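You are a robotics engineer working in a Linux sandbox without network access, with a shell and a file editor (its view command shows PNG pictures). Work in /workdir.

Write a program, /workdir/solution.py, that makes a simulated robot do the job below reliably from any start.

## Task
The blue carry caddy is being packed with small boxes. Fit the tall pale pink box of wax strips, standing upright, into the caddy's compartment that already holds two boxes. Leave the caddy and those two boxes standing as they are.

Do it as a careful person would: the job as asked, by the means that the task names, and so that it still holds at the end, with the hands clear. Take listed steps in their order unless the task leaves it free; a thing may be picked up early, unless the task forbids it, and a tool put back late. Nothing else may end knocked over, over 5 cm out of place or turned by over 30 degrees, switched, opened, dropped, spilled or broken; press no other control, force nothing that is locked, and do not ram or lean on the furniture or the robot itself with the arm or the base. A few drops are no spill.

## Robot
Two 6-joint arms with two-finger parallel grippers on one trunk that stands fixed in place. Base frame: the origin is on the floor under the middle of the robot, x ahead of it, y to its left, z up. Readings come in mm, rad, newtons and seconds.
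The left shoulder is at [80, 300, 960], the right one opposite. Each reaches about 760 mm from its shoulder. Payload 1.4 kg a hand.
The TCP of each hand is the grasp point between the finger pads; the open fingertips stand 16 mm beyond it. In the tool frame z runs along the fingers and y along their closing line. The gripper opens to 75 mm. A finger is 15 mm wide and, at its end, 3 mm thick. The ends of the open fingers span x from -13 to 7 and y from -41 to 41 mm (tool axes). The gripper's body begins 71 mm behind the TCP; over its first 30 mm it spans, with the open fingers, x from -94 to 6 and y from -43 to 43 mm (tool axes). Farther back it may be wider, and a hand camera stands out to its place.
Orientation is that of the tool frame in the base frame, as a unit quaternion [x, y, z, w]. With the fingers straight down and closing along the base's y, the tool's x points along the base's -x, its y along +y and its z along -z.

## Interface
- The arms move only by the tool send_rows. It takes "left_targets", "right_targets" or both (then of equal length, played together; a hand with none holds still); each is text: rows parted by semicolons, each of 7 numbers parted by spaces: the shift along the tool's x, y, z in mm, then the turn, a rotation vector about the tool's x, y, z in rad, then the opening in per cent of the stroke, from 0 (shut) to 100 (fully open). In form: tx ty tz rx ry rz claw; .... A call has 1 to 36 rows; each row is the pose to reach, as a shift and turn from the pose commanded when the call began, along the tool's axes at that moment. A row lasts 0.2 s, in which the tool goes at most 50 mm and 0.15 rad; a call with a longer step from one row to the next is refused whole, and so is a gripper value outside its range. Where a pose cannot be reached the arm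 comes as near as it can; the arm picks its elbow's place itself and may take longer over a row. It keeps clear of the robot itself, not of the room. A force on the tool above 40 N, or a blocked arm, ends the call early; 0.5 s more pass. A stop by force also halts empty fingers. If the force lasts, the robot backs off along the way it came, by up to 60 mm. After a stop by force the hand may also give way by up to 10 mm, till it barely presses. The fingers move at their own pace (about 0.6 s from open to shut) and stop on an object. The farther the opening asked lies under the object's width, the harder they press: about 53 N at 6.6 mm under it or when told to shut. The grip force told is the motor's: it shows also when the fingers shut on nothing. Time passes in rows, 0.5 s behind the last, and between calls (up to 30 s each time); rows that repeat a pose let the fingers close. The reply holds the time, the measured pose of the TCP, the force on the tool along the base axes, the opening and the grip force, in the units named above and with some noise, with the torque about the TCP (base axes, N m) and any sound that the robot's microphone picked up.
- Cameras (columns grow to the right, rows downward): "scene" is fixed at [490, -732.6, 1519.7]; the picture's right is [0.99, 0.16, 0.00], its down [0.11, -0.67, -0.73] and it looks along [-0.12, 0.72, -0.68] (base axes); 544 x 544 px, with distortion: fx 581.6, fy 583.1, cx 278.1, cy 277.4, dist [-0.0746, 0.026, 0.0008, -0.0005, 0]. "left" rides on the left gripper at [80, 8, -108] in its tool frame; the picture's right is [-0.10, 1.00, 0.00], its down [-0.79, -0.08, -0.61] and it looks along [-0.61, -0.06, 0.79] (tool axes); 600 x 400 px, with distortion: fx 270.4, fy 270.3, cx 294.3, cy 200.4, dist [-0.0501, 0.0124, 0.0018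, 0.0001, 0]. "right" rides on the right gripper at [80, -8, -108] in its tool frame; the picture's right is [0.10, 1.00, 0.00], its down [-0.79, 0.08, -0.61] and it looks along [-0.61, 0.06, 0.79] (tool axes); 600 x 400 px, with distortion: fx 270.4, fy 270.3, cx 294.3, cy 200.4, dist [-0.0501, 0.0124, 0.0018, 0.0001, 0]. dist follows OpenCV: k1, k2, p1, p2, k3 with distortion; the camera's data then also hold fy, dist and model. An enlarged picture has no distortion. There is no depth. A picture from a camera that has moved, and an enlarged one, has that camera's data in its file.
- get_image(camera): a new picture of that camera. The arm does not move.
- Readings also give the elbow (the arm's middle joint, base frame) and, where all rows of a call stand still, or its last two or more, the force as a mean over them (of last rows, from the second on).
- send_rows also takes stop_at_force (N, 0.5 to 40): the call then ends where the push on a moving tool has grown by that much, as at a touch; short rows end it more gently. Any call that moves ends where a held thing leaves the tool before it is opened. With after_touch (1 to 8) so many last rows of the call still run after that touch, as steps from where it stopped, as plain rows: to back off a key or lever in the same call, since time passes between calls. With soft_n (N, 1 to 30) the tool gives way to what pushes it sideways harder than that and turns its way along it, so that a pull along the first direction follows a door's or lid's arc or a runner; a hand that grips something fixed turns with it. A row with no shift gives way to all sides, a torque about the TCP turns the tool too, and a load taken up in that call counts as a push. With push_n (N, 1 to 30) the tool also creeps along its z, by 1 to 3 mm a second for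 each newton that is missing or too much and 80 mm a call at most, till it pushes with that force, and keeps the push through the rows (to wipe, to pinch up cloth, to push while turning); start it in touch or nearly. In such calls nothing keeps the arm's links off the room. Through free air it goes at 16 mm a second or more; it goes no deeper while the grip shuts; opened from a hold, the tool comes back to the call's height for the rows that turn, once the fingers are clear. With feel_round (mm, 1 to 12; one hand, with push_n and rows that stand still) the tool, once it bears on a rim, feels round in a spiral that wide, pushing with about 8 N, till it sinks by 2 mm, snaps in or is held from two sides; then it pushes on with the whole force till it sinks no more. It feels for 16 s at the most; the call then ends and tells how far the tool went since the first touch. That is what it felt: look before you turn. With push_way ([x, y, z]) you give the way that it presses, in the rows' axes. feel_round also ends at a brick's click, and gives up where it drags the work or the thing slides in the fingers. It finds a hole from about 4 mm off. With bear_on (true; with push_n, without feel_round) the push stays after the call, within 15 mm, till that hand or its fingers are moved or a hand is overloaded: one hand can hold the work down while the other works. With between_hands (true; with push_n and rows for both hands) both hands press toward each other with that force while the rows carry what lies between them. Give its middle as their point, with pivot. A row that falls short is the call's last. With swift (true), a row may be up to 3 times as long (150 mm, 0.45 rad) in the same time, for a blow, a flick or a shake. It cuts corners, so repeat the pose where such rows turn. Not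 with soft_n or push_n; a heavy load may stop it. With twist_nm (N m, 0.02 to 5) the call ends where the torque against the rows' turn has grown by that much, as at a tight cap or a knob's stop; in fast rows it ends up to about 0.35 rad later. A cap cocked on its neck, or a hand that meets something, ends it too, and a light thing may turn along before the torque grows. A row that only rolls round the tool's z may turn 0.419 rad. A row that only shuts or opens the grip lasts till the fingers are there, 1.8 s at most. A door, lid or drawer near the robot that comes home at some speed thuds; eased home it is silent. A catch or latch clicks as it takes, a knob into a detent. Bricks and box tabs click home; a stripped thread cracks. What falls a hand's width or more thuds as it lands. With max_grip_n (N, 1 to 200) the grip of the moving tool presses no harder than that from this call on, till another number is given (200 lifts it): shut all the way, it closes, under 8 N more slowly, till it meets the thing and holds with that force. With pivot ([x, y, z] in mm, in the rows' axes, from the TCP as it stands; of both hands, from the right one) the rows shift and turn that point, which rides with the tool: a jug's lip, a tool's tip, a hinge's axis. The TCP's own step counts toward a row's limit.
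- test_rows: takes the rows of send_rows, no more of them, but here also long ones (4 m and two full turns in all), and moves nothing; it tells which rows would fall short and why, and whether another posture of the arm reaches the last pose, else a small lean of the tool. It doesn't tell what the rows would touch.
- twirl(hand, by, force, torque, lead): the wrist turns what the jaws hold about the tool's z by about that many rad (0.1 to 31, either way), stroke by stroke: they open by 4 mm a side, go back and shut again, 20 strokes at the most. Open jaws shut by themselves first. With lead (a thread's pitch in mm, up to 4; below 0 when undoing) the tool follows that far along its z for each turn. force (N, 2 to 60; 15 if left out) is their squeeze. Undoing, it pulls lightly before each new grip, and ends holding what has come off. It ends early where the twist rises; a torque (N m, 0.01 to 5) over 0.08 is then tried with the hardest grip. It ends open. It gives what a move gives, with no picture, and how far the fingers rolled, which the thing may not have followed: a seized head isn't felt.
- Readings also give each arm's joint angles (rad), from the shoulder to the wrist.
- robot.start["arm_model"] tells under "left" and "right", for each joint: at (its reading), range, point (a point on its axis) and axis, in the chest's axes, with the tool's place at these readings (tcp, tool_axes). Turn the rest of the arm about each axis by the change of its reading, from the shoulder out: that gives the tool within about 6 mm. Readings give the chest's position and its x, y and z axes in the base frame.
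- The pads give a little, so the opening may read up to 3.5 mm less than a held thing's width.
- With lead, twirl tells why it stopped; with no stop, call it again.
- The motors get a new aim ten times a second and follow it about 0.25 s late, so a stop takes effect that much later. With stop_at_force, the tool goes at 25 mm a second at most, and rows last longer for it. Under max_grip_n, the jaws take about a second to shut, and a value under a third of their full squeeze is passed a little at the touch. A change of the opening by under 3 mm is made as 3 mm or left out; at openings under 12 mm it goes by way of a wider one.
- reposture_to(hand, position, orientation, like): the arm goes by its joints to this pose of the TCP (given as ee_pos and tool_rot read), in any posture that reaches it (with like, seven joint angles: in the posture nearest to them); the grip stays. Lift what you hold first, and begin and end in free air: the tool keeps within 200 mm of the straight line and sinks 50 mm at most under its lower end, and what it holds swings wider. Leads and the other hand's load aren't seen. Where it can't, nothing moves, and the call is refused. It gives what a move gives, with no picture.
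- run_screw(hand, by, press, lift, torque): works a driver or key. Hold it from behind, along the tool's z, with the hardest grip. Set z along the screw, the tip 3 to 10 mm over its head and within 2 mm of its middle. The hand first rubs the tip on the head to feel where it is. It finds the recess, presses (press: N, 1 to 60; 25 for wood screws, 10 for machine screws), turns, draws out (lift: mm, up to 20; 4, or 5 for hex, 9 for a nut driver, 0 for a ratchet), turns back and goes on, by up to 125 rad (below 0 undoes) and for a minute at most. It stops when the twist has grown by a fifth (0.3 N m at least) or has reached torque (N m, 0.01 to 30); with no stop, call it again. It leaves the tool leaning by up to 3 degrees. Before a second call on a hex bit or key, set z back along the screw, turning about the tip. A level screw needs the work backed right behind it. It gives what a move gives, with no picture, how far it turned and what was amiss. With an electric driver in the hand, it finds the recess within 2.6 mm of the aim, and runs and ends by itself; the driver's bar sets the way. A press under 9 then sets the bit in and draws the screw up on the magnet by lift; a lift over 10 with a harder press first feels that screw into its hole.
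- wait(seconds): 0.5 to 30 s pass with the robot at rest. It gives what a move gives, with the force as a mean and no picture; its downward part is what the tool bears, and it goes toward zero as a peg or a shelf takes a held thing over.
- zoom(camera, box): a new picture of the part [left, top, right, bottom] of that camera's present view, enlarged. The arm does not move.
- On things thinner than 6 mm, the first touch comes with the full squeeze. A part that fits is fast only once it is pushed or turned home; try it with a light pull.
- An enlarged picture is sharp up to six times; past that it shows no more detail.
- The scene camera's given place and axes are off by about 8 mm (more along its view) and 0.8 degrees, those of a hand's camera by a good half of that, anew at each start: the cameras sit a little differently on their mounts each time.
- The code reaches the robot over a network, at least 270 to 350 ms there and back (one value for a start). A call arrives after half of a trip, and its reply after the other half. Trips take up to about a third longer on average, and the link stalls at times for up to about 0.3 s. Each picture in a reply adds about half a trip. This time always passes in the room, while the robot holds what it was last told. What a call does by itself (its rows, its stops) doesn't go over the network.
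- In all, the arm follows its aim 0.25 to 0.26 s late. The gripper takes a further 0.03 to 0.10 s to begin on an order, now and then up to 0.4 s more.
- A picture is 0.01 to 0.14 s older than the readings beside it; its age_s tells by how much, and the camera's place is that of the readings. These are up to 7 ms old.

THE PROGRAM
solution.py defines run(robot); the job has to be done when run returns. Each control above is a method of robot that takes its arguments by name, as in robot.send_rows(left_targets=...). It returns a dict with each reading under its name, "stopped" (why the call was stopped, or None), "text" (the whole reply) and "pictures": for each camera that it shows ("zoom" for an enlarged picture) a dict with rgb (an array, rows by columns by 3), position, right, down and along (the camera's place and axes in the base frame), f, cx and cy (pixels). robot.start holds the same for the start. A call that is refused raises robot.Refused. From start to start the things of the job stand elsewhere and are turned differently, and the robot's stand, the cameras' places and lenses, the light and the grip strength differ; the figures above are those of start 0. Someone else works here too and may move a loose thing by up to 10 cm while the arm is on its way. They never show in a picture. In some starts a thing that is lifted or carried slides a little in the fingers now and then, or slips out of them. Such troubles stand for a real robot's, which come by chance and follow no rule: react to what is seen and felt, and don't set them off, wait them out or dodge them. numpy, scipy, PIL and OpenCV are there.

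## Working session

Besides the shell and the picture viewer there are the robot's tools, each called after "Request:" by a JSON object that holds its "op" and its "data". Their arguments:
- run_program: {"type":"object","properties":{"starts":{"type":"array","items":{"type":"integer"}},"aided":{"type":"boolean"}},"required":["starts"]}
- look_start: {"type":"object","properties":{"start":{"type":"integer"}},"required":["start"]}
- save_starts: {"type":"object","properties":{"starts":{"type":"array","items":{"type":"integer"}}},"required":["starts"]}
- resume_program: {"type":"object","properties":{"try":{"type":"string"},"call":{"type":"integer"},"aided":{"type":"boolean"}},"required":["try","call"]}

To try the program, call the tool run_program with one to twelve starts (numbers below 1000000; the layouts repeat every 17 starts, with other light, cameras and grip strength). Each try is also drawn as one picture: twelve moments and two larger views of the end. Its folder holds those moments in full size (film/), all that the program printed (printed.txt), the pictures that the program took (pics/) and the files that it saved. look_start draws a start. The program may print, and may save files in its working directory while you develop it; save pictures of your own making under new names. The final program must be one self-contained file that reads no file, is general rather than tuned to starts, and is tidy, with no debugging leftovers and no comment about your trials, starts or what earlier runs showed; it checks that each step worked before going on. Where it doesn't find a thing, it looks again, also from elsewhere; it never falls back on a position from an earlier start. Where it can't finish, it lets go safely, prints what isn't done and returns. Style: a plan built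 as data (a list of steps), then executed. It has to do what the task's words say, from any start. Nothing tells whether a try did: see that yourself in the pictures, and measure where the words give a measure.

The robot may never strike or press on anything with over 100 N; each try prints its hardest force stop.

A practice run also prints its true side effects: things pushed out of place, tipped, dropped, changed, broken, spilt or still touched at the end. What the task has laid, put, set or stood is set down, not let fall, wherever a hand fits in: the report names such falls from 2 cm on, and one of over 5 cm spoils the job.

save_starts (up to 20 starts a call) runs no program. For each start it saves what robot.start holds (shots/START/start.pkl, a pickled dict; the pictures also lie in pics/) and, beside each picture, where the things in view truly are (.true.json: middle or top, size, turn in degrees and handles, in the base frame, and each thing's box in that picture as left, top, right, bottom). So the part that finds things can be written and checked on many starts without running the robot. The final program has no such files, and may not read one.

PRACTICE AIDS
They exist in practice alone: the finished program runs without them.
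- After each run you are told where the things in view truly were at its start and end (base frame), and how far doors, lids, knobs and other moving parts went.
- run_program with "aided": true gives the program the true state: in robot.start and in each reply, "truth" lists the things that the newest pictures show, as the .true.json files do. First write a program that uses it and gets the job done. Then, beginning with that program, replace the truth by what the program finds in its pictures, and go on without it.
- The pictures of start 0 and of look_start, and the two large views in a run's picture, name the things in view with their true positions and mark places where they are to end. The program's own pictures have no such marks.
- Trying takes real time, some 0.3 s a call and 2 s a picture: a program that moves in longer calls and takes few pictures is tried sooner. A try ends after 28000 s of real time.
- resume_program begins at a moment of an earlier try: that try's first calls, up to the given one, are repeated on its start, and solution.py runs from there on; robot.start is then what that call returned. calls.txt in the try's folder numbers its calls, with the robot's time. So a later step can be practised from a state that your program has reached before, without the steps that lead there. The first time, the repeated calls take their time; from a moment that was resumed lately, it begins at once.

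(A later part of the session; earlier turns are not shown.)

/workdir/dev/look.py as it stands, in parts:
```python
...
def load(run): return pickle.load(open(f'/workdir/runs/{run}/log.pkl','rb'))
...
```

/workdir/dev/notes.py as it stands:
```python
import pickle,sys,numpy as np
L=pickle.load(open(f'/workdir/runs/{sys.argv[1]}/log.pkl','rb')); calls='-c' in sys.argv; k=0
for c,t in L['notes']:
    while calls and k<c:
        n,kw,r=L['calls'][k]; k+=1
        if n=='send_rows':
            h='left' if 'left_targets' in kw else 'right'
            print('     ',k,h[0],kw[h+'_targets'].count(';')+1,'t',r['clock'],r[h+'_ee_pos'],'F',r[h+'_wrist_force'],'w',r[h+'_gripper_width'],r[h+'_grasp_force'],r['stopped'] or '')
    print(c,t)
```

Request:
{"op": "run_program", "data": {"starts": [34,35,36,37,38,39,40,41,42,43,44,45], "aided": true}}

```text
start 34: the program ran to its end; ended at 92 s after 42 calls; force stops 0; side effects: none; picture: runs/010_start34/film.png
truly, at the start (base frame, mm): wax strips box middle [411.0, 9.0, 917.0], turned 164.0 degrees; caddy top [541.0, -201.0, 854.0], turned -90.0 degrees; tumble dryer start button middle [312.0, -315.0, 760.0], slid to -0.0 (shut 0.0, open 2.0); washing machine start button middle [332.0, 325.0, 760.0], slid to -0.0 (shut 0.0, open 2.0); tumble dryer power button middle [312.0, -210.0, 760.0], slid to -0.0 (shut 0.0, open 2.0); washing machine power button middle [332.0, 430.0, 760.0], slid to -0.0 (shut 0.0, open 2.0); spray bottle middle [520.0, 450.0, 985.0], turned -90.0 degrees; tumble dryer water tank middle [386.0, 128.0, 768.0], slid to 0.0 (shut 0.0, open 200.0); cotton buds box middle [541.0, -311.0, 896.0], turned -90.0 degrees; tumble dryer program dial middle [304.0, -55.0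, 776.0], turned to 0.0 degrees (shut 0.0, open 315.0); spray bottle trigger middle [520.0, 487.0, 1075.0], turned to -0.0 degrees (shut 0.0, open 20.0); carry caddy middle [600.0, -201.0, 955.0], turned -90.0 degrees; cotton buds box middle [541.0, -91.0, 896.0], turned -90.0 degrees; contact lenses box middle [653.0, 79.0, 875.0], turned -90.0 degrees
truly, at the end (base frame, mm): wax strips box middle [411.0, 9.0, 917.0], turned 164.0 degrees; caddy top [541.0, -201.0, 854.0], turned -90.0 degrees; spray bottle trigger middle [520.0, 487.0, 1075.0], turned to -0.0 degrees (shut 0.0, open 20.0); spray bottle middle [520.0, 450.0, 985.0], turned -90.0 degrees; tumble dryer power button middle [312.0, -210.0, 760.0], slid to -0.0 (shut 0.0, open 2.0); washing machine start button middle [332.0, 325.0, 760.0], slid to -0.0 (shut 0.0, open 2.0); washing machine power button middle [332.0, 430.0, 760.0], slid to -0.0 (shut 0.0, open 2.0); tumble dryer start button middle [312.0, -315.0, 760.0], slid to -0.0 (shut 0.0, open 2.0); cotton buds box middle [541.0, -311.0, 896.0], turned -90.0 degrees; tumble dryer program dial middle [304.0, -55.0, 776.0], turned to 0.0 degrees (shut 0.0, open 315.0); cotton buds box middle [541.0, -91.0, 896.0], turned -90.0 degrees; carry caddy middle [600.0, -201.0, 955.0], turned -90.0 degrees; washing machine program dial middle [324.0, 585.0, 776.0], turned to 0.0 degrees (shut 0.0, open 315.0); tumble dryer water tank middle [386.0, 128.0, 768.0], slid to 0.0 (shut 0.0, open 200.0)
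truly, parts that move: tumble dryer start button slides from 0 (shut) to 2 (open) mm: -0 at the start, -0 to -0 on the way, -0 at the end; washing machine start button slides from 0 (shut) to 2 (open) mm: -0 at the start, -0 to -0 on the way, -0 at the end; tumble dryer power button slides from 0 (shut) to 2 (open) mm: -0 at the start, -0 to -0 on the way, -0 at the end; washing machine power button slides from 0 (shut) to 2 (open) mm: -0 at the start, -0 to -0 on the way, -0 at the end; tumble dryer water tank slides from 0 (shut) to 200 (open) mm: 0 at the start, 0 to 0 on the way, 0 at the end; tumble dryer program dial turns from 0 (shut) to 315 (open) degrees: 0 at the start, 0 to 0 on the way, 0 at the end; spray bottle trigger turns from 0 (shut) to 20 (open) degrees: -0 at the start, -0 to -0 on the way, -0 at the end; washing machine program dial turns from 0 (shut) to 315 (open) degrees: 0 at the start, 0 to 0 on the way, 0 at the end
Could not sight the box: the box is not where it was.
Could not sight the box: the box is not where it was.
Could not sight the box: the box is not where it was.

start 35: the program ran to its end; ended at 85 s after 40 calls; force stops 0; side effects: none; picture: runs/010_start35/film.png
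truly, at the start (base frame, mm): wax strips box middle [418.0, 120.0, 917.0], turned 69.0 degrees; tumble dryer start button middle [262.0, -315.0, 760.0], slid to -0.0 (shut 0.0, open 2.0); tumble dryer power button middle [262.0, -210.0, 760.0], slid to -0.0 (shut 0.0, open 2.0); spray bottle middle [470.0, 450.0, 985.0], turned -90.0 degrees; cotton buds box middle [534.0, -230.0, 896.0], turned -90.0 degrees; tumble dryer program dial middle [254.0, -55.0, 776.0], turned to 0.0 degrees (shut 0.0, open 315.0); contact lenses box middle [646.0, 160.0, 875.0], turned -90.0 degrees; cotton buds box middle [534.0, -10.0, 896.0], turned -90.0 degrees; carry caddy middle [593.0, -120.0, 955.0], turned -90.0 degrees; squeegee middle [550.0, 700.0, 862.0], turned -90.0 degrees
truly, at the end (base frame, mm): wax strips box middle [539.0, -118.0, 921.0], turned 9.0 degrees; spray bottle trigger middle [470.0, 487.0, 1075.0], turned to -0.0 degrees (shut 0.0, open 20.0); spray bottle middle [470.0, 450.0, 985.0], turned -90.0 degrees; cotton buds box middle [535.0, -230.0, 896.0], turned -90.0 degrees; tumble dryer power button middle [262.0, -210.0, 760.0], slid to -0.0 (shut 0.0, open 2.0); washing machine start button middle [282.0, 325.0, 760.0], slid to -0.0 (shut 0.0, open 2.0); washing machine power button middle [282.0, 430.0, 760.0], slid to -0.0 (shut 0.0, open 2.0); tumble dryer start button middle [262.0, -315.0, 760.0], slid to -0.0 (shut 0.0, open 2.0); tumble dryer program dial middle [254.0, -55.0, 776.0], turned to 0.0 degrees (shut 0.0, open 315.0); carry caddy middle [593.0, -120.0, 955.0], turned -90.0 degrees; washing machine program dial middle [274.0, 585.0, 776.0], turned to 0.0 degrees (shut 0.0, open 315.0); cotton buds box middle [535.0, -10.0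, 896.0], turned -90.0 degrees; tumble dryer water tank middle [336.0, 128.0, 768.0], slid to 0.0 (shut 0.0, open 200.0)
truly, parts that move: tumble dryer start button slides from 0 (shut) to 2 (open) mm: -0 at the start, -0 to -0 on the way, -0 at the end; tumble dryer power button slides from 0 (shut) to 2 (open) mm: -0 at the start, -0 to -0 on the way, -0 at the end; tumble dryer program dial turns from 0 (shut) to 315 (open) degrees: 0 at the start, 0 to 0 on the way, 0 at the end; tumble dryer water tank slides from 0 (shut) to 200 (open) mm: 0 at the start, 0 to 0 on the way, 0 at the end; spray bottle trigger turns from 0 (shut) to 20 (open) degrees: -0 at the start, -0 to -0 on the way, -0 at the end; washing machine start button slides from 0 (shut) to 2 (open) mm: -0 at the start, -0 to -0 on the way, -0 at the end; washing machine power button slides from 0 (shut) to 2 (open) mm: -0 at the start, -0 to -0 on the way, -0 at the end; washing machine program dial turns from 0 (shut) to 315 (open) degrees: 0 at the start, 0 to 0 on the way, 0 at the end

start 36: the program ran to its end; ended at 144 s after 70 calls; force stops 0; side effects: none; picture: runs/010_start36/film.png
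truly, at the start (base frame, mm): wax strips box middle [411.0, 75.0, 917.0], turned 26.0 degrees; washing machine start button middle [382.0, 275.0, 760.0], slid to -0.0 (shut 0.0, open 2.0); tumble dryer power button middle [362.0, -260.0, 760.0], slid to -0.0 (shut 0.0, open 2.0); washing machine power button middle [382.0, 380.0, 760.0], slid to -0.0 (shut 0.0, open 2.0); tumble dryer start button middle [362.0, -365.0, 760.0], slid to -0.0 (shut 0.0, open 2.0); cotton buds box middle [503.0, -280.0, 896.0], turned -90.0 degrees; spray bottle middle [570.0, 400.0, 985.0], turned -90.0 degrees; tumble dryer program dial middle [354.0, -105.0, 776.0], turned to 0.0 degrees (shut 0.0, open 315.0); tumble dryer water tank middle [436.0, 78.0, 768.0], slid to 0.0 (shut 0.0, open 200.0); washing machine program dial middle [374.0, 535.0, 776.0], turned to 0.0 degrees (shut 0.0, open 315.0); carry caddy middle [562.0, -170.0, 955.0], turned -90.0 degrees; spray bottle trigger middle [570.0, 437.0, 1075.0], turned to -0.0 degrees (shut 0.0, open 20.0); contact lenses box middle [615.0, 110.0, 875.0], turned -90.0 degrees; cotton buds box middle [503.0, -60.0, 896.0], turned -90.0 degrees; washing machine soap drawer middle [465.0, 716.0, 770.0], slid to 0.0 (shut 0.0, open 200.0); squeegee middle [650.0, 650.0, 862.0], turned -90.0 degrees
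truly, at the end (base frame, mm): wax strips box middle [505.0, -167.0, 921.0], turned -1.0 degrees; caddy top [504.0, -170.0, 854.0], turned -90.0 degrees; spray bottle trigger middle [570.0, 437.0, 1075.0], turned to -0.0 degrees (shut 0.0, open 20.0); cotton buds box middle [504.0, -280.0, 896.0], turned -90.0 degrees; spray bottle middle [570.0, 400.0, 985.0], turned -90.0 degrees; cotton buds box middle [504.0, -60.0, 896.0], turned -90.0 degrees; carry caddy middle [562.0, -170.0, 955.0], turned -90.0 degrees; washing machine power button middle [382.0, 380.0, 760.0], slid to -0.0 (shut 0.0, open 2.0); tumble dryer power button middle [362.0, -260.0, 760.0], slid to -0.0 (shut 0.0, open 2.0); tumble dryer program dial middle [354.0, -105.0, 776.0], turned to 0.0 degrees (shut 0.0, open 315.0); washing machine program dial middle [374.0, 535.0, 776.0], turned to 0.0 degrees (shut 0.0, open 315.0); washing machine start button middle [382.0, 275.0, 760.0], slid to -0.0 (shut 0.0, open 2.0); tumble dryer start button middle [362.0, -365.0, 760.0], slid to -0.0 (shut 0.0, open 2.0)
truly, parts that move: washing machine start button slides from 0 (shut) to 2 (open) mm: -0 at the start, -0 to -0 on the way, -0 at the end; tumble dryer power button slides from 0 (shut) to 2 (open) mm: -0 at the start, -0 to -0 on the way, -0 at the end; washing machine power button slides from 0 (shut) to 2 (open) mm: -0 at the start, -0 to -0 on the way, -0 at the end; tumble dryer start button slides from 0 (shut) to 2 (open) mm: -0 at the start, -0 to -0 on the way, -0 at the end; tumble dryer program dial turns from 0 (shut) to 315 (open) degrees: 0 at the start, 0 to 0 on the way, 0 at the end; tumble dryer water tank slides from 0 (shut) to 200 (open) mm: 0 at the start, 0 to 0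 on the way, 0 at the end; washing machine program dial turns from 0 (shut) to 315 (open) degrees: 0 at the start, 0 to 0 on the way, 0 at the end; spray bottle trigger turns from 0 (shut) to 20 (open) degrees: -0 at the start, -0 to -0 on the way, -0 at the end
Could not keep hold of the box: the box has slid too far in the fingers.

start 37: the program ran to its end; ended at 151 s after 69 calls; force stops 0; side effects: none; picture: runs/010_start37/film.png
truly, at the start (base frame, mm): wax strips box middle [368.0, 223.0, 917.0], turned -19.0 degrees; caddy top [574.0, -120.0, 854.0], turned -90.0 degrees; spray bottle middle [470.0, 450.0, 985.0], turned -90.0 degrees; cotton buds box middle [574.0, -230.0, 896.0], turned -90.0 degrees; tumble dryer water tank middle [336.0, 128.0, 768.0], slid to 0.0 (shut 0.0, open 200.0); carry caddy middle [633.0, -120.0, 955.0], turned -90.0 degrees; tumble dryer program dial middle [254.0, -55.0, 776.0], turned to 0.0 degrees (shut 0.0, open 315.0); contact lenses box middle [686.0, 160.0, 875.0], turned -90.0 degrees; washing machine program dial middle [274.0, 585.0, 776.0], turned to 0.0 degrees (shut 0.0, open 315.0); cotton buds box middle [574.0, -10.0, 896.0], turned -90.0 degrees; squeegee middle [550.0, 700.0, 862.0], turned -90.0 degrees
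truly, at the end (base frame, mm): wax strips box middle [574.0, -117.0, 921.0], turned -1.0 degrees; spray bottle trigger middle [470.0, 487.0, 1075.0], turned to -0.0 degrees (shut 0.0, open 20.0); spray bottle middle [470.0, 450.0, 985.0], turned -90.0 degrees; tumble dryer power button middle [262.0, -210.0, 760.0], slid to -0.0 (shut 0.0, open 2.0); washing machine power button middle [282.0, 430.0, 760.0], slid to -0.0 (shut 0.0, open 2.0); washing machine start button middle [282.0, 325.0, 760.0], slid to -0.0 (shut 0.0, open 2.0); tumble dryer start button middle [262.0, -315.0, 760.0], slid to -0.0 (shut 0.0, open 2.0); cotton buds box middle [575.0, -230.0, 896.0], turned -90.0 degrees; tumble dryer program dial middle [254.0, -55.0, 776.0], turned to 0.0 degrees (shut 0.0, open 315.0); washing machine program dial middle [274.0, 585.0, 776.0], turned to 0.0 degrees (shut 0.0, open 315.0); tumble dryer water tank middle [336.0, 128.0, 768.0], slid to 0.0 (shut 0.0, open 200.0); carry caddy middle [633.0, -120.0, 955.0], turned -90.0 degrees; cotton buds box middle [575.0, -10.0, 896.0], turned -90.0 degrees
truly, parts that move: tumble dryer water tank slides from 0 (shut) to 200 (open) mm: 0 at the start, 0 to 0 on the way, 0 at the end; tumble dryer program dial turns from 0 (shut) to 315 (open) degrees: 0 at the start, 0 to 0 on the way, 0 at the end; washing machine program dial turns from 0 (shut) to 315 (open) degrees: 0 at the start, 0 to 0 on the way, 0 at the end; tumble dryer start button slides from 0 (shut) to 2 (open) mm: -0 at the start, -0 to -0 on the way, -0 at the end; tumble dryer power button slides from 0 (shut) to 2 (open) mm: -0 at the start, -0 to -0 on the way, -0 at the end; spray bottle trigger turns from 0 (shut) to 20 (open) degrees: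 -0 at the start, -0 to -0 on the way, -0 at the end; washing machine start button slides from 0 (shut) to 2 (open) mm: -0 at the start, -0 to -0 on the way, -0 at the end; washing machine power button slides from 0 (shut) to 2 (open) mm: -0 at the start, -0 to -0 on the way, -0 at the end

start 38: the program ran to its end; ended at 92 s after 43 calls; force stops 0; side effects: none; picture: runs/010_start38/film.png
truly, at the start (base frame, mm): wax strips box middle [367.0, 199.0, 917.0], turned 177.0 degrees; caddy top [538.0, -70.0, 854.0], turned -90.0 degrees; tumble dryer start button middle [262.0, -265.0, 760.0], slid to -0.0 (shut 0.0, open 2.0); tumble dryer water tank middle [336.0, 178.0, 768.0], slid to 0.0 (shut 0.0, open 200.0); tumble dryer power button middle [262.0, -160.0, 760.0], slid to -0.0 (shut 0.0, open 2.0); spray bottle middle [470.0, 500.0, 985.0], turned -90.0 degrees; cotton buds box middle [538.0, -180.0, 896.0], turned -90.0 degrees; contact lenses box middle [650.0, 210.0, 875.0], turned -90.0 degrees; cotton buds box middle [538.0, 40.0, 896.0], turned -90.0 degrees; tumble dryer program dial middle [254.0, -5.0, 776.0], turned to 0.0 degrees (shut 0.0, open 315.0); carry caddy middle [597.0, -70.0, 955.0], turned -90.0 degrees
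truly, at the end (base frame, mm): wax strips box middle [541.0, -67.0, 921.0], turned 169.0 degrees; caddy top [538.0, -70.0, 854.0], turned -90.0 degrees; spray bottle trigger middle [470.0, 537.0, 1075.0], turned to -0.0 degrees (shut 0.0, open 20.0); spray bottle middle [470.0, 500.0, 985.0], turned -90.0 degrees; cotton buds box middle [538.0, -180.0, 896.0], turned -90.0 degrees; washing machine power button middle [282.0, 480.0, 760.0], slid to -0.0 (shut 0.0, open 2.0); tumble dryer program dial middle [254.0, -5.0, 776.0], turned to 0.0 degrees (shut 0.0, open 315.0); tumble dryer water tank middle [336.0, 178.0, 768.0], slid to 0.0 (shut 0.0, open 200.0); carry caddy middle [597.0, -70.0, 955.0], turned -90.0 degrees; washing machine program dial middle [274.0, 635.0, 776.0], turned to 0.0 degrees (shut 0.0, open 315.0); cotton buds box middle [538.0, 40.0, 896.0], turned -90.0 degrees
truly, parts that move: tumble dryer start button slides from 0 (shut) to 2 (open) mm: -0 at the start, -0 to -0 on the way, -0 at the end; tumble dryer water tank slides from 0 (shut) to 200 (open) mm: 0 at the start, 0 to 0 on the way, 0 at the end; tumble dryer power button slides from 0 (shut) to 2 (open) mm: -0 at the start, -0 to -0 on the way, -0 at the end; tumble dryer program dial turns from 0 (shut) to 315 (open) degrees: 0 at the start, 0 to 0 on the way, 0 at the end; spray bottle trigger turns from 0 (shut) to 20 (open) degrees: -0 at the start, -0 to -0 on the way, -0 at the end; washing machine power button slides from 0 (shut) to 2 (open) mm: -0 at the start, -0 to -0 on the way, -0 at the end; washing machine program dial turns from 0 (shut) to 315 (open) degrees: 0 at the start, 0 to 0 on the way, 0 at the end

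start 39: the program ran to its end; ended at 157 s after 70 calls; force stops 0; side effects: none; picture: runs/010_start39/film.png
truly, at the start (base frame, mm): wax strips box middle [540.0, 151.0, 917.0], turned -160.0 degrees; caddy top [625.0, -170.0, 854.0], turned -90.0 degrees; washing machine start button middle [332.0, 275.0, 760.0], slid to -0.0 (shut 0.0, open 2.0); tumble dryer power button middle [312.0, -260.0, 760.0], slid to -0.0 (shut 0.0, open 2.0); washing machine power button middle [332.0, 380.0, 760.0], slid to -0.0 (shut 0.0, open 2.0); spray bottle middle [520.0, 400.0, 985.0], turned -90.0 degrees; cotton buds box middle [625.0, -280.0, 896.0], turned -90.0 degrees; tumble dryer program dial middle [304.0, -105.0, 776.0], turned to 0.0 degrees (shut 0.0, open 315.0); tumble dryer water tank middle [386.0, 78.0, 768.0], slid to 0.0 (shut 0.0, open 200.0); spray bottle trigger middle [520.0, 437.0, 1075.0], turned to -0.0 degrees (shut 0.0, open 20.0); washing machine program dial middle [324.0, 535.0, 776.0], turned to 0.0 degrees (shut 0.0, open 315.0); carry caddy middle [684.0, -170.0, 955.0], turned -90.0 degrees; cotton buds box middle [625.0, -60.0, 896.0], turned -90.0 degrees; contact lenses box middle [737.0, 110.0, 875.0], turned -90.0 degrees; squeegee middle [600.0, 650.0, 862.0], turned -90.0 degrees
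truly, at the end (base frame, mm): wax strips box middle [629.0, -166.0, 921.0], turned 180.0 degrees; caddy top [626.0, -170.0, 854.0], turned -90.0 degrees; spray bottle trigger middle [520.0, 437.0, 1075.0], turned to -0.0 degrees (shut 0.0, open 20.0); spray bottle middle [520.0, 400.0, 985.0], turned -90.0 degrees; tumble dryer power button middle [312.0, -260.0, 760.0], slid to -0.0 (shut 0.0, open 2.0); washing machine power button middle [332.0, 380.0, 760.0], slid to -0.0 (shut 0.0, open 2.0); tumble dryer program dial middle [304.0, -105.0, 776.0], turned to 0.0 degrees (shut 0.0, open 315.0); washing machine start button middle [332.0, 275.0, 760.0], slid to -0.0 (shut 0.0, open 2.0); washing machine program dial middle [324.0, 535.0, 776.0], turned to 0.0 degrees (shut 0.0, open 315.0); tumble dryer start button middle [312.0, -365.0, 760.0], slid to -0.0 (shut 0.0, open 2.0); cotton buds box middle [626.0, -280.0, 896.0], turned -90.0 degrees; cotton buds box middle [626.0, -60.0, 896.0], turned -90.0 degrees
truly, parts that move: washing machine start button slides from 0 (shut) to 2 (open) mm: -0 at the start, -0 to -0 on the way, -0 at the end; tumble dryer power button slides from 0 (shut) to 2 (open) mm: -0 at the start, -0 to -0 on the way, -0 at the end; washing machine power button slides from 0 (shut) to 2 (open) mm: -0 at the start, -0 to -0 on the way, -0 at the end; tumble dryer program dial turns from 0 (shut) to 315 (open) degrees: 0 at the start, 0 to 0 on the way, 0 at the end; tumble dryer water tank slides from 0 (shut) to 200 (open) mm: 0 at the start, 0 to 0 on the way, 0 at the end; spray bottle trigger turns from 0 (shut) to 20 (open) degrees: -0 at the start, -0 to -0 on the way, -0 at the end; washing machine program dial turns from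 0 (shut) to 315 (open) degrees: 0 at the start, 0 to 0 on the way, 0 at the end; tumble dryer start button slides from 0 (shut) to 2 (open) mm: -0 at the start, -0 to -0 on the way, -0 at the end

start 40: the program ran to its end; ended at 89 s after 42 calls; force stops 0; side effects: none; picture: runs/010_start40/film.png
truly, at the start (base frame, mm): wax strips box middle [438.0, 98.0, 917.0], turned -108.0 degrees; caddy top [591.0, -184.0, 854.0], turned -90.0 degrees; washing machine start button middle [382.0, 325.0, 760.0], slid to -0.0 (shut 0.0, open 2.0); tumble dryer start button middle [362.0, -315.0, 760.0], slid to -0.0 (shut 0.0, open 2.0); tumble dryer power button middle [362.0, -210.0, 760.0], slid to -0.0 (shut 0.0, open 2.0); washing machine power button middle [382.0, 430.0, 760.0], slid to -0.0 (shut 0.0, open 2.0); cotton buds box middle [591.0, -294.0, 896.0], turned -90.0 degrees; tumble dryer water tank middle [436.0, 128.0, 768.0], slid to 0.0 (shut 0.0, open 200.0); spray bottle middle [570.0, 450.0, 985.0], turned -90.0 degrees; tumble dryer program dial middle [354.0, -55.0, 776.0], turned to 0.0 degrees (shut 0.0, open 315.0); carry caddy middle [650.0, -184.0, 955.0], turned -90.0 degrees; cotton buds box middle [591.0, -74.0, 896.0], turned -90.0 degrees; contact lenses box middle [703.0, 96.0, 875.0], turned -90.0 degrees
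truly, at the end (base frame, mm): wax strips box middle [591.0, -182.0, 921.0], turned 180.0 degrees; caddy top [592.0, -184.0, 854.0], turned -90.0 degrees; spray bottle trigger middle [570.0, 487.0, 1075.0], turned to -0.0 degrees (shut 0.0, open 20.0); spray bottle middle [570.0, 450.0, 985.0], turned -90.0 degrees; tumble dryer power button middle [362.0, -210.0, 760.0], slid to -0.0 (shut 0.0, open 2.0); washing machine start button middle [382.0, 325.0, 760.0], slid to -0.0 (shut 0.0, open 2.0); washing machine power button middle [382.0, 430.0, 760.0], slid to -0.0 (shut 0.0, open 2.0); tumble dryer start button middle [362.0, -315.0, 760.0], slid to -0.0 (shut 0.0, open 2.0); tumble dryer program dial middle [354.0, -55.0, 776.0], turned to 0.0 degrees (shut 0.0, open 315.0); cotton buds box middle [592.0, -294.0, 896.0], turned -90.0 degrees; washing machine program dial middle [374.0, 585.0, 776.0], turned to 0.0 degrees (shut 0.0, open 315.0); cotton buds box middle [592.0, -74.0, 896.0], turned -90.0 degrees; carry caddy middle [650.0, -184.0, 955.0], turned -90.0 degrees; tumble dryer water tank middle [436.0, 128.0, 768.0], slid to 0.0 (shut 0.0, open 200.0)
truly, parts that move: washing machine start button slides from 0 (shut) to 2 (open) mm: -0 at the start, -0 to -0 on the way, -0 at the end; tumble dryer start button slides from 0 (shut) to 2 (open) mm: -0 at the start, -0 to -0 on the way, -0 at the end; tumble dryer power button slides from 0 (shut) to 2 (open) mm: -0 at the start, -0 to -0 on the way, -0 at the end; washing machine power button slides from 0 (shut) to 2 (open) mm: -0 at the start, -0 to -0 on the way, -0 at the end; tumble dryer water tank slides from 0 (shut) to 200 (open) mm: 0 at the start, 0 to 0 on the way, 0 at the end; tumble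 dryer program dial turns from 0 (shut) to 315 (open) degrees: 0 at the start, 0 to 0 on the way, 0 at the end; spray bottle trigger turns from 0 (shut) to 20 (open) degrees: -0 at the start, -0 to -0 on the way, -0 at the end; washing machine program dial turns from 0 (shut) to 315 (open) degrees: 0 at the start, 0 to 0 on the way, 0 at the end

start 41: the program ran to its end; ended at 80 s after 39 calls; force stops 0; side effects: none; picture: runs/010_start41/film.png
truly, at the start (base frame, mm): wax strips box middle [508.0, 28.0, 917.0], turned 34.0 degrees; caddy top [651.0, -170.0, 854.0], turned -90.0 degrees; washing machine start button middle [332.0, 275.0, 760.0], slid to -0.0 (shut 0.0, open 2.0); tumble dryer power button middle [312.0, -260.0, 760.0], slid to -0.0 (shut 0.0, open 2.0); washing machine power button middle [332.0, 380.0, 760.0], slid to -0.0 (shut 0.0, open 2.0); spray bottle middle [520.0, 400.0, 985.0], turned -90.0 degrees; tumble dryer program dial middle [304.0, -105.0, 776.0], turned to 0.0 degrees (shut 0.0, open 315.0); tumble dryer water tank middle [386.0, 78.0, 768.0], slid to 0.0 (shut 0.0, open 200.0); cotton buds box middle [651.0, -280.0, 896.0], turned -90.0 degrees; washing machine program dial middle [324.0, 535.0, 776.0], turned to 0.0 degrees (shut 0.0, open 315.0); carry caddy middle [710.0, -170.0, 955.0], turned -90.0 degrees; cotton buds box middle [651.0, -60.0, 896.0], turned -90.0 degrees; contact lenses box middle [763.0, 110.0, 875.0], turned -90.0 degrees; squeegee middle [600.0, 650.0, 862.0], turned -90.0 degrees
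truly, at the end (base frame, mm): wax strips box middle [655.0, -168.0, 921.0], turned -1.0 degrees; caddy top [651.0, -170.0, 854.0], turned -90.0 degrees; spray bottle trigger middle [520.0, 437.0, 1075.0], turned to -0.0 degrees (shut 0.0, open 20.0); spray bottle middle [520.0, 400.0, 985.0], turned -90.0 degrees; washing machine power button middle [332.0, 380.0, 760.0], slid to -0.0 (shut 0.0, open 2.0); tumble dryer power button middle [312.0, -260.0, 760.0], slid to -0.0 (shut 0.0, open 2.0); tumble dryer program dial middle [304.0, -105.0, 776.0], turned to 0.0 degrees (shut 0.0, open 315.0); washing machine start button middle [332.0, 275.0, 760.0], slid to -0.0 (shut 0.0, open 2.0); washing machine program dial middle [324.0, 535.0, 776.0], turned to 0.0 degrees (shut 0.0, open 315.0); tumble dryer start button middle [312.0, -365.0, 760.0], slid to -0.0 (shut 0.0, open 2.0); cotton buds box middle [651.0, -280.0, 896.0], turned -90.0 degrees; tumble dryer water tank middle [386.0, 78.0, 768.0], slid to 0.0 (shut 0.0, open 200.0)
truly, parts that move: washing machine start button slides from 0 (shut) to 2 (open) mm: -0 at the start, -0 to -0 on the way, -0 at the end; tumble dryer power button slides from 0 (shut) to 2 (open) mm: -0 at the start, -0 to -0 on the way, -0 at the end; washing machine power button slides from 0 (shut) to 2 (open) mm: -0 at the start, -0 to -0 on the way, -0 at the end; tumble dryer program dial turns from 0 (shut) to 315 (open) degrees: 0 at the start, 0 to 0 on the way, 0 at the end; tumble dryer water tank slides from 0 (shut) to 200 (open) mm: 0 at the start, 0 to 0 on the way, 0 at the end; washing machine program dial turns from 0 (shut) to 315 (open) degrees: 0 at the start, 0 to 0 on the way, 0 at the end; tumble dryer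 start button slides from 0 (shut) to 2 (open) mm: -0 at the start, -0 to -0 on the way, -0 at the end; spray bottle trigger turns from 0 (shut) to 20 (open) degrees: -0 at the start, -0 to -0 on the way, -0 at the end

start 42: the program ran to its end; ended at 83 s after 40 calls; force stops 0; side effects: none; picture: runs/010_start42/film.png
truly, at the start (base frame, mm): wax strips box middle [449.0, 48.0, 917.0], turned 29.0 degrees; caddy top [491.0, -232.0, 854.0], turned -90.0 degrees; washing machine start button middle [282.0, 275.0, 760.0], slid to -0.0 (shut 0.0, open 2.0); tumble dryer power button middle [262.0, -260.0, 760.0], slid to -0.0 (shut 0.0, open 2.0); tumble dryer start button middle [262.0, -365.0, 760.0], slid to -0.0 (shut 0.0, open 2.0); washing machine power button middle [282.0, 380.0, 760.0], slid to -0.0 (shut 0.0, open 2.0); cotton buds box middle [491.0, -342.0, 896.0], turned -90.0 degrees; spray bottle middle [470.0, 400.0, 985.0], turned -90.0 degrees; tumble dryer program dial middle [254.0, -105.0, 776.0], turned to 0.0 degrees (shut 0.0, open 315.0); tumble dryer water tank middle [336.0, 78.0, 768.0], slid to 0.0 (shut 0.0, open 200.0); carry caddy middle [550.0, -232.0, 955.0], turned -90.0 degrees; cotton buds box middle [491.0, -122.0, 896.0], turned -90.0 degrees; washing machine program dial middle [274.0, 535.0, 776.0], turned to 0.0 degrees (shut 0.0, open 315.0); contact lenses box middle [603.0, 48.0, 875.0], turned -90.0 degrees; squeegee middle [550.0, 650.0, 862.0], turned -90.0 degrees
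truly, at the end (base frame, mm): wax strips box middle [492.0, -231.0, 921.0], turned 0.0 degrees; caddy top [492.0, -232.0, 854.0], turned -90.0 degrees; spray bottle trigger middle [470.0, 437.0, 1075.0], turned to -0.0 degrees (shut 0.0, open 20.0); spray bottle middle [470.0, 400.0, 985.0], turned -90.0 degrees; cotton buds box middle [492.0, -122.0, 896.0], turned -90.0 degrees; cotton buds box middle [492.0, -342.0, 896.0], turned -90.0 degrees; carry caddy middle [550.0, -232.0, 955.0], turned -90.0 degrees; washing machine power button middle [282.0, 380.0, 760.0], slid to -0.0 (shut 0.0, open 2.0); tumble dryer power button middle [262.0, -260.0, 760.0], slid to -0.0 (shut 0.0, open 2.0); tumble dryer program dial middle [254.0, -105.0, 776.0], turned to 0.0 degrees (shut 0.0, open 315.0); washing machine start button middle [282.0, 275.0, 760.0], slid to -0.0 (shut 0.0, open 2.0); washing machine program dial middle [274.0, 535.0, 776.0], turned to 0.0 degrees (shut 0.0, open 315.0); tumble dryer start button middle [262.0, -365.0, 760.0], slid to -0.0 (shut 0.0, open 2.0); tumble dryer water tank middle [336.0, 78.0, 768.0], slid to 0.0 (shut 0.0, open 200.0)
truly, parts that move: washing machine start button slides from 0 (shut) to 2 (open) mm: -0 at the start, -0 to -0 on the way, -0 at the end; tumble dryer power button slides from 0 (shut) to 2 (open) mm: -0 at the start, -0 to -0 on the way, -0 at the end; tumble dryer start button slides from 0 (shut) to 2 (open) mm: -0 at the start, -0 to -0 on the way, -0 at the end; washing machine power button slides from 0 (shut) to 2 (open) mm: -0 at the start, -0 to -0 on the way, -0 at the end; tumble dryer program dial turns from 0 (shut) to 315 (open) degrees: 0 at the start, 0 to 0 on the way, 0 at the end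; tumble dryer water tank slides from 0 (shut) to 200 (open) mm: 0 at the start, 0 to 0 on the way, 0 at the end; washing machine program dial turns from 0 (shut) to 315 (open) degrees: 0 at the start, 0 to 0 on the way, 0 at the end; spray bottle trigger turns from 0 (shut) to 20 (open) degrees: -0 at the start, -0 to -0 on the way, -0 at the end

start 43: the program ran to its end; ended at 160 s after 74 calls; force stops 0; side effects: none; picture: runs/010_start43/film.png
truly, at the start (base frame, mm): wax strips box middle [435.0, 218.0, 917.0], turned -148.0 degrees; caddy top [447.0, -120.0, 854.0], turned -90.0 degrees; washing machine start button middle [332.0, 325.0, 760.0], slid to -0.0 (shut 0.0, open 2.0); tumble dryer start button middle [312.0, -315.0, 760.0], slid to -0.0 (shut 0.0, open 2.0); washing machine power button middle [332.0, 430.0, 760.0], slid to -0.0 (shut 0.0, open 2.0); cotton buds box middle [447.0, -230.0, 896.0], turned -90.0 degrees; tumble dryer water tank middle [386.0, 128.0, 768.0], slid to 0.0 (shut 0.0, open 200.0); tumble dryer power button middle [312.0, -210.0, 760.0], slid to -0.0 (shut 0.0, open 2.0); spray bottle middle [520.0, 450.0, 985.0], turned -90.0 degrees; contact lenses box middle [559.0, 160.0, 875.0], turned -90.0 degrees; washing machine program dial middle [324.0, 585.0, 776.0], turned to 0.0 degrees (shut 0.0, open 315.0); carry caddy middle [506.0, -120.0, 955.0], turned -90.0 degrees; cotton buds box middle [447.0, -10.0, 896.0], turned -90.0 degrees; tumble dryer program dial middle [304.0, -55.0, 776.0], turned to 0.0 degrees (shut 0.0, open 315.0)
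truly, at the end (base frame, mm): wax strips box middle [450.0, -122.0, 921.0], turned 151.0 degrees; cotton buds box middle [447.0, -230.0, 896.0], turned -90.0 degrees; spray bottle trigger middle [520.0, 487.0, 1075.0], turned to -0.0 degrees (shut 0.0, open 20.0); spray bottle middle [520.0, 450.0, 985.0], turned -90.0 degrees; carry caddy middle [506.0, -120.0, 955.0], turned -90.0 degrees; washing machine start button middle [332.0, 325.0, 760.0], slid to -0.0 (shut 0.0, open 2.0); washing machine power button middle [332.0, 430.0, 760.0], slid to -0.0 (shut 0.0, open 2.0); cotton buds box middle [447.0, -10.0, 896.0], turned -90.0 degrees; tumble dryer program dial middle [304.0, -55.0, 776.0], turned to 0.0 degrees (shut 0.0, open 315.0); washing machine program dial middle [324.0, 585.0, 776.0], turned to 0.0 degrees (shut 0.0, open 315.0); contact lenses box middle [559.0, 160.0, 875.0], turned -90.0 degrees; tumble dryer water tank middle [386.0, 128.0, 768.0], slid to 0.0 (shut 0.0, open 200.0)
truly, parts that move: washing machine start button slides from 0 (shut) to 2 (open) mm: -0 at the start, -0 to -0 on the way, -0 at the end; tumble dryer start button slides from 0 (shut) to 2 (open) mm: -0 at the start, -0 to -0 on the way, -0 at the end; washing machine power button slides from 0 (shut) to 2 (open) mm: -0 at the start, -0 to -0 on the way, -0 at the end; tumble dryer water tank slides from 0 (shut) to 200 (open) mm: 0 at the start, 0 to 0 on the way, 0 at the end; tumble dryer power button slides from 0 (shut) to 2 (open) mm: -0 at the start, -0 to -0 on the way, -0 at the end; washing machine program dial turns from 0 (shut) to 315 (open) degrees: 0 at the start, 0 to 0 on the way, 0 at the end; tumble dryer program dial turns from 0 (shut) to 315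 (open) degrees: 0 at the start, 0 to 0 on the way, 0 at the end; spray bottle trigger turns from 0 (shut) to 20 (open) degrees: -0 at the start, -0 to -0 on the way, -0 at the end
Could not keep hold of the box: the box has slid too far in the fingers.

start 44: the program ran to its end; ended at 182 s after 83 calls; force stops 0; side effects: none; picture: runs/010_start44/film.png
truly, at the start (base frame, mm): wax strips box middle [360.0, 231.0, 917.0], turned -69.0 degrees; washing machine start button middle [332.0, 375.0, 760.0], slid to -0.0 (shut 0.0, open 2.0); tumble dryer water tank middle [386.0, 178.0, 768.0], slid to 0.0 (shut 0.0, open 200.0); contact lenses box middle [547.0, 210.0, 875.0], turned -90.0 degrees; tumble dryer start button middle [312.0, -265.0, 760.0], slid to -0.0 (shut 0.0, open 2.0); washing machine power button middle [332.0, 480.0, 760.0], slid to -0.0 (shut 0.0, open 2.0); cotton buds box middle [435.0, -180.0, 896.0], turned -90.0 degrees; spray bottle middle [520.0, 500.0, 985.0], turned -90.0 degrees; cotton buds box middle [435.0, 40.0, 896.0], turned -90.0 degrees; tumble dryer power button middle [312.0, -160.0, 760.0], slid to -0.0 (shut 0.0, open 2.0); tumble dryer program dial middle [304.0, -5.0, 776.0], turned to 0.0 degrees (shut 0.0, open 315.0); carry caddy middle [494.0, -70.0, 955.0], turned -90.0 degrees
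truly, at the end (base frame, mm): wax strips box middle [365.0, 246.0, 917.0], turned -66.0 degrees; cotton buds box middle [435.0, 40.0, 896.0], turned -90.0 degrees; cotton buds box middle [435.0, -180.0, 896.0], turned -90.0 degrees; tumble dryer water tank middle [386.0, 178.0, 768.0], slid to 0.0 (shut 0.0, open 200.0); contact lenses box middle [547.0, 210.0, 875.0], turned -90.0 degrees; washing machine start button middle [332.0, 375.0, 760.0], slid to -0.0 (shut 0.0, open 2.0); tumble dryer power button middle [312.0, -160.0, 760.0], slid to -0.0 (shut 0.0, open 2.0); spray bottle middle [520.0, 500.0, 985.0], turned -90.0 degrees; tumble dryer program dial middle [304.0, -5.0, 776.0], turned to 0.0 degrees (shut 0.0, open 315.0); carry caddy middle [494.0, -70.0, 955.0], turned -90.0 degrees; washing machine power button middle [332.0, 480.0, 760.0], slid to -0.0 (shut 0.0, open 2.0)
truly, parts that move: washing machine start button slides from 0 (shut) to 2 (open) mm: -0 at the start, -0 to -0 on the way, -0 at the end; tumble dryer water tank slides from 0 (shut) to 200 (open) mm: 0 at the start, 0 to 0 on the way, 0 at the end; tumble dryer start button slides from 0 (shut) to 2 (open) mm: -0 at the start, -0 to -0 on the way, -0 at the end; washing machine power button slides from 0 (shut) to 2 (open) mm: -0 at the start, -0 to -0 on the way, -0 at the end; tumble dryer power button slides from 0 (shut) to 2 (open) mm: -0 at the start, -0 to -0 on the way, -0 at the end; tumble dryer program dial turns from 0 (shut) to 315 (open) degrees: 0 at the start, 0 to 0 on the way, 0 at the end; spray bottle trigger turns from 0 (shut) to 20 (open) degrees: -0 at the start, -0 to -0 on the way, -0 at the end; washing machine program dial turns from 0 (shut) to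 315 (open) degrees: 0 at the start, 0 to 0 on the way, 0 at the end

start 45: the program ran to its end; ended at 150 s after 69 calls; force stops 0; side effects: none; picture: runs/010_start45/film.png
truly, at the start (base frame, mm): wax strips box middle [457.0, 204.0, 917.0], turned -113.0 degrees; caddy top [438.0, -120.0, 854.0], turned -90.0 degrees; washing machine start button middle [332.0, 325.0, 760.0], slid to -0.0 (shut 0.0, open 2.0); tumble dryer start button middle [312.0, -315.0, 760.0], slid to -0.0 (shut 0.0, open 2.0); washing machine power button middle [332.0, 430.0, 760.0], slid to -0.0 (shut 0.0, open 2.0); cotton buds box middle [438.0, -230.0, 896.0], turned -90.0 degrees; tumble dryer water tank middle [386.0, 128.0, 768.0], slid to 0.0 (shut 0.0, open 200.0); tumble dryer power button middle [312.0, -210.0, 760.0], slid to -0.0 (shut 0.0, open 2.0); spray bottle middle [520.0, 450.0, 985.0], turned -90.0 degrees; contact lenses box middle [550.0, 160.0, 875.0], turned -90.0 degrees; carry caddy middle [497.0, -120.0, 955.0], turned -90.0 degrees; cotton buds box middle [438.0, -10.0, 896.0], turned -90.0 degrees; tumble dryer program dial middle [304.0, -55.0, 776.0], turned to 0.0 degrees (shut 0.0, open 315.0)
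truly, at the end (base frame, mm): wax strips box middle [441.0, -123.0, 921.0], turned 151.0 degrees; cotton buds box middle [438.0, -230.0, 896.0], turned -90.0 degrees; spray bottle trigger middle [520.0, 487.0, 1075.0], turned to -0.0 degrees (shut 0.0, open 20.0); spray bottle middle [520.0, 450.0, 985.0], turned -90.0 degrees; carry caddy middle [497.0, -120.0, 955.0], turned -90.0 degrees; tumble dryer power button middle [312.0, -210.0, 760.0], slid to -0.0 (shut 0.0, open 2.0); washing machine start button middle [332.0, 325.0, 760.0], slid to -0.0 (shut 0.0, open 2.0); tumble dryer start button middle [312.0, -315.0, 760.0], slid to -0.0 (shut 0.0, open 2.0); washing machine power button middle [332.0, 430.0, 760.0], slid to -0.0 (shut 0.0, open 2.0); cotton buds box middle [438.0, -10.0, 896.0], turned -90.0 degrees; tumble dryer program dial middle [304.0, -55.0, 776.0], turned to 0.0 degrees (shut 0.0, open 315.0); washing machine program dial middle [324.0, 585.0, 776.0], turned to 0.0 degrees (shut 0.0, open 315.0); contact lenses box middle [550.0, 160.0, 875.0], turned -90.0 degrees; tumble dryer water tank middle [386.0, 128.0, 768.0], slid to 0.0 (shut 0.0, open 200.0)
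truly, parts that move: washing machine start button slides from 0 (shut) to 2 (open) mm: -0 at the start, -0 to -0 on the way, -0 at the end; tumble dryer start button slides from 0 (shut) to 2 (open) mm: -0 at the start, -0 to -0 on the way, -0 at the end; washing machine power button slides from 0 (shut) to 2 (open) mm: -0 at the start, -0 to -0 on the way, -0 at the end; tumble dryer water tank slides from 0 (shut) to 200 (open) mm: 0 at the start, 0 to 0 on the way, 0 at the end; tumble dryer power button slides from 0 (shut) to 2 (open) mm: -0 at the start, -0 to -0 on the way, -0 at the end; tumble dryer program dial turns from 0 (shut) to 315 (open) degrees: 0 at the start, 0 to 0 on the way, 0 at the end; spray bottle trigger turns from 0 (shut) to 20 (open) degrees: -0 at the start, -0 to -0 on the way, -0 at the end; washing machine program dial turns from 0 (shut) to 315 (open) degrees: 0 at the start, 0 to 0 on the way, 0 at the end
```

```bash
cd /workdir/dev && cat > slips.py <<'E'
# true box position relative to the read TCP while the grip is shut
import pickle,sys,glob,numpy as np
from scipy.spatial.transform import Rotation as R
for d in sorted(glob.glob(f'/workdir/runs/{sys.argv[1]}*'),key=lambda s:int(s.split('start')[1])):
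    L=pickle.load(open(d+'/log.pkl','rb')); out=[]; last=None
    for k,(n,kw,r) in enumerate(L['calls']):
        if n!='send_rows': continue
        h='left' if 'left_targets' in kw else 'right'
        t=[t for t in r.get('truth') or [] if t['name']=='wax strips box']
        if not t or not (r[h+'_grasp_force']>5): last=None; continue
        t=t[0]; M=R.from_quat(r[h+'_tool_rot']).as_matrix(); p=M.T@(np.array(t['centre'])-r[h+'_ee_pos'])
        if last is None or np.abs(p-last).max()>3.5: out.append('%s%d:(%.0f,%.0f)t%d z%d'%('| ' if last is None else '',k+1,p[0],p[2],t['tilt'],t['centre'][2])); last=p
    print(d.split('/')[-1],' '.join(out))
E
python slips.py 010; python notes.py 010_start34 | grep -v '\-\-' | cut -c1-170;  python notes.py 010_start44 -c | sed -n 14,80p | cut -c1-170
```

```text
010_start34 
010_start35 | 21:(34,28)t1 z918 25:(29,28)t1 z1061
010_start36 | 21:(34,35)t1 z918 23:(51,52)t1 z1032 | 52:(33,33)t1 z918 56:(31,33)t0 z1064
010_start37 | 23:(17,22)t0 z918 27:(12,22)t1 z999 | 49:(38,27)t0 z918 53:(35,25)t3 z1057
010_start38 | 23:(34,17)t0 z918 25:(38,18)t0 z1049 27:(51,26)t2 z1045
010_start39 | 25:(26,20)t0 z918 | 51:(39,16)t1 z918
010_start40 | 23:(36,25)t0 z918 27:(30,26)t2 z1060
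010_start41 | 22:(46,24)t0 z918 26:(45,26)t3 z1068
010_start42 | 23:(18,24)t0 z918 27:(18,21)t1 z1059
010_start43 | 23:(30,22)t0 z918 25:(51,42)t6 z1028 30:(55,47)t4 z926 | 54:(29,24)t0 z918 58:(37,31)t1 z1051 62:(40,33)t1 z973
010_start44 | 23:(15,25)t0 z917 | 47:(18,20)t1 z918 | 73:(20,19)t0 z918
010_start45 | 23:(3,21)t0 z918 | 48:(31,25)t0 z917 55:(34,24)t0 z1066 60:(35,24)t1 z939
9 caddy 0.89
9 box 0.79 (0.38 0.37 0.04)
13 pair -59.00 172.72 114.56 12.12
13 pair 59.00 8.92 5.35 -99.00
13 slot 114.56 -59.00 (110.00 -108.00) (0.87 220)
13 plan 0.80 1.20 True
16 sight box 0.13 (0.59 127) (0.08 303) [-4.6  6.3 -0.   0.  -0.   7.4] [ 0.9  0.4  5.8 -0.7 -1.3  0.9]
24 caddy 0.90
24 box 0.81 (0.39 0.37 0.05)
24 plan 0.80 1.20 True
28 sight box 0.06 (0.60 189) (0.08 260) [-15.   -3.2   0.    0.    0.   -5.9] [-1.6 -1.6 -8.4  0.3  1.8 -1.6]
36 caddy 0.90
36 box 0.78 (0.39 0.37 0.02)
36 plan 0.80 1.20 True
40 sight box 0.03 (0.55 133) (0.08 253) [-13.7   3.9   0.    0.    0.    2.7] [-1.8 -1.7 -6.9  0.2  2.3 -1.8]
13 slot 104.89 -59.00 (-110.00 108.00) (0.86 235)
13 -- find the gap between the packed boxes cpu 6.8
13 plan 0.29 0.31 False
13 -- choose a hand and a grasp cpu 11.5
      14 r 8 t 36.0 [263.5, -377.0, 1093.8] F [0.0, 1.9, 0.1] w 9.0 0.1 
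      15 l 7 t 38.3 [272.8, 230.6, 1092.4] F [-1.5, 2.6, -2.6] w 9.0 0.0 
15 -- make room cpu 11.6
      16 l 2 t 39.9 [273.1, 230.3, 1092.9] F [-0.5, 0.6, -2.4] w 64.0 0.0 
16 -- open the hand cpu 11.6
      17 l 10 t 42.7 [327.1, 311.1, 1020.5] F [-2.2, -2.1, -2.9] w 64.0 0.1 
17 -- go before the box cpu 11.6
18 sight box 0.43 (0.97 135) (0.84 393) [-1.7  4.2 -0.  -0.   0.   0.4] [ 0.6 -2.4  3.3 -1.6  0.7 -0.2]
18 -- sight the box cpu 12.3
      19 l 5 t 45.8 [344.6, 277.9, 980.2] F [1.9, 3.1, 0.7] w 64.0 0.1 
19 -- come closer cpu 12.3
20 sight box 0.45 (0.99 89) (0.83 343) [ 1.9 -4.3 -0.  -0.  -0.   0.1] [-0.1  0.5 -0.1  0.3  0.5  0.4]
20 -- sight the box cpu 13.0
      21 l 7 t 49.2 [355.5, 239.4, 945.7] F [1.6, 1.3, 1.9] w 64.0 0.1 
21 -- straddle the box cpu 13.0
22 sight box 0.44 (0.99 83) (0.79 167) [ 0.4 -1.5  0.  -0.   0.   0. ] [ 0.8  0.5 -2.1  0.2  0.1 -0. ]
22 -- sight the box cpu 13.8
22 -- centre on the box cpu 13.8
      23 l 2 t 54.3 [355.5, 240.0, 944.6] F [1.7, 0.1, -0.1] w 24.5 13.7 
23 -- grip the box cpu 13.8
24 load (0.99 66) [-0.2 -0.2  0.2  0.2 -2.8 -0.2] [-10.51   0.02  27.36]
24 caddy (0.76 206) [0.4 0.1 0.  0.  0.  0.1] [-0.1 -0.  -1.4 -0.2 -0.2 -0.1]
24 -- sight cpu 14.3
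      25 l 6 t 57.3 [354.4, 239.0, 1010.7] F [-1.0, -0.1, -2.6] w 24.5 13.3 
25 -- lift the box cpu 14.3
26 load (0.99 66) [ 0.7  0.  -0.7  0.  -0.6 -0. ] [-9.25 -0.01 27.47]
26 caddy (0.72 240) [ 0.1 -0.4  0.   0.   0.  -0.1] [-0.   0.1 -1.1  0.  -0.1  0. ]
26 -- sight cpu 14.6
26 -- carry the box across cpu 14.6
27 load (0.99 66) [ 0. -0. -0. -0.  0.  0.] [-9.25 -0.   27.46]
27 caddy (0.73 241) [ 0.1 -0.1  0.   0.   0.  -0. ] [-0.   0.  -0.2 -0.  -0.   0. ]
27 -- sight cpu 15.0
      28 l 6 t 61.1 [356.0, 239.1, 970.7] F [0.1, 0.4, 1.4] w 24.5 12.9 
28 -- lower the box cpu 15.0
      29 l 8 t 63.6 [356.4, 238.4, 947.4] F [-0.3, 1.0, 1.3] w 24.5 13.4 
29 down [ 1.2 -0.8 -1.   0.3 -0.8  0.2]
29 -- set it down cpu 15.0
      30 l 2 t 65.0 [356.1, 238.5, 946.7] F [-0.5, 1.0, 0.9] w 64.5 0.1 
30 -- let go cpu 15.0
      31 l 9 t 67.7 [326.3, 313.5, 1017.7] F [-2.3, -4.7, -3.3] w 64.5 0.1 
      32 l 10 t 70.5 [272.4, 228.4, 1094.8] F [0.4, 1.1, -1.4] w 64.5 0.0 
32 -- withdraw cpu 15.0
      33 l 2 t 75.7 [272.3, 228.0, 1094.9] F [-0.6, 1.3, -1.1] w 10.5 0.1 
      34 r 8 t 78.1 [265.5, -228.8, 1093.1] F [-2.3, -0.8, -2.8] w 9.0 0.0 
      35 r 2 t 79.4 [265.5, -228.7, 1093.2] F [-1.0, -2.2, -2.9] w 9.0 0.1 
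38 caddy 0.85
38 box 1.30 (0.43 0.42 0.46)
38 -- find the caddy and the box cpu 20.2
38 -- find the gap between the packed boxes cpu 20.2
38 plan 0.26 0.27 False
38 -- choose a hand and a grasp cpu 25.0
      39 r 7 t 93.1 [265.9, -372.6, 1095.3] F [-0.5, 1.6, -2.5] w 9.0 0.0 
39 -- make room cpu 25.0
      40 l 2 t 94.9 [272.1, 227.8, 1095.4] F [0.4, 0.4, -0.6] w 63.8 0.0 
40 -- open the hand cpu 25.0
      41 l 11 t 97.9 [331.0, 299.0, 959.8] F [-2.6, -3.0, -1.4] w 63.8 0.2 
41 -- go before the box cpu 25.0
42 sight box 0.48 (0.91 106) (0.81 260) [ 1.2 -3.9 -0.  -0.   0.   0.3] [ 0.4 -2.6  3.4 -1.7  0.5 -0.2]
42 -- sight the box cpu 25.8
      43 l 4 t 100.8 [348.2, 268.2, 950.0] F [1.8, 3.3, 0.6] w 63.8 0.0 
43 -- come closer cpu 25.8
44 sight box 0.47 (0.95 187) (0.79 222) [-4.9 -0.2 -0.  -0.   0.  -7.5] [ 0.1  0.5 -0.6  0.3  0.4  0.4]
44 -- sight the box cpu 26.5grep: warning: stray \ before -
```

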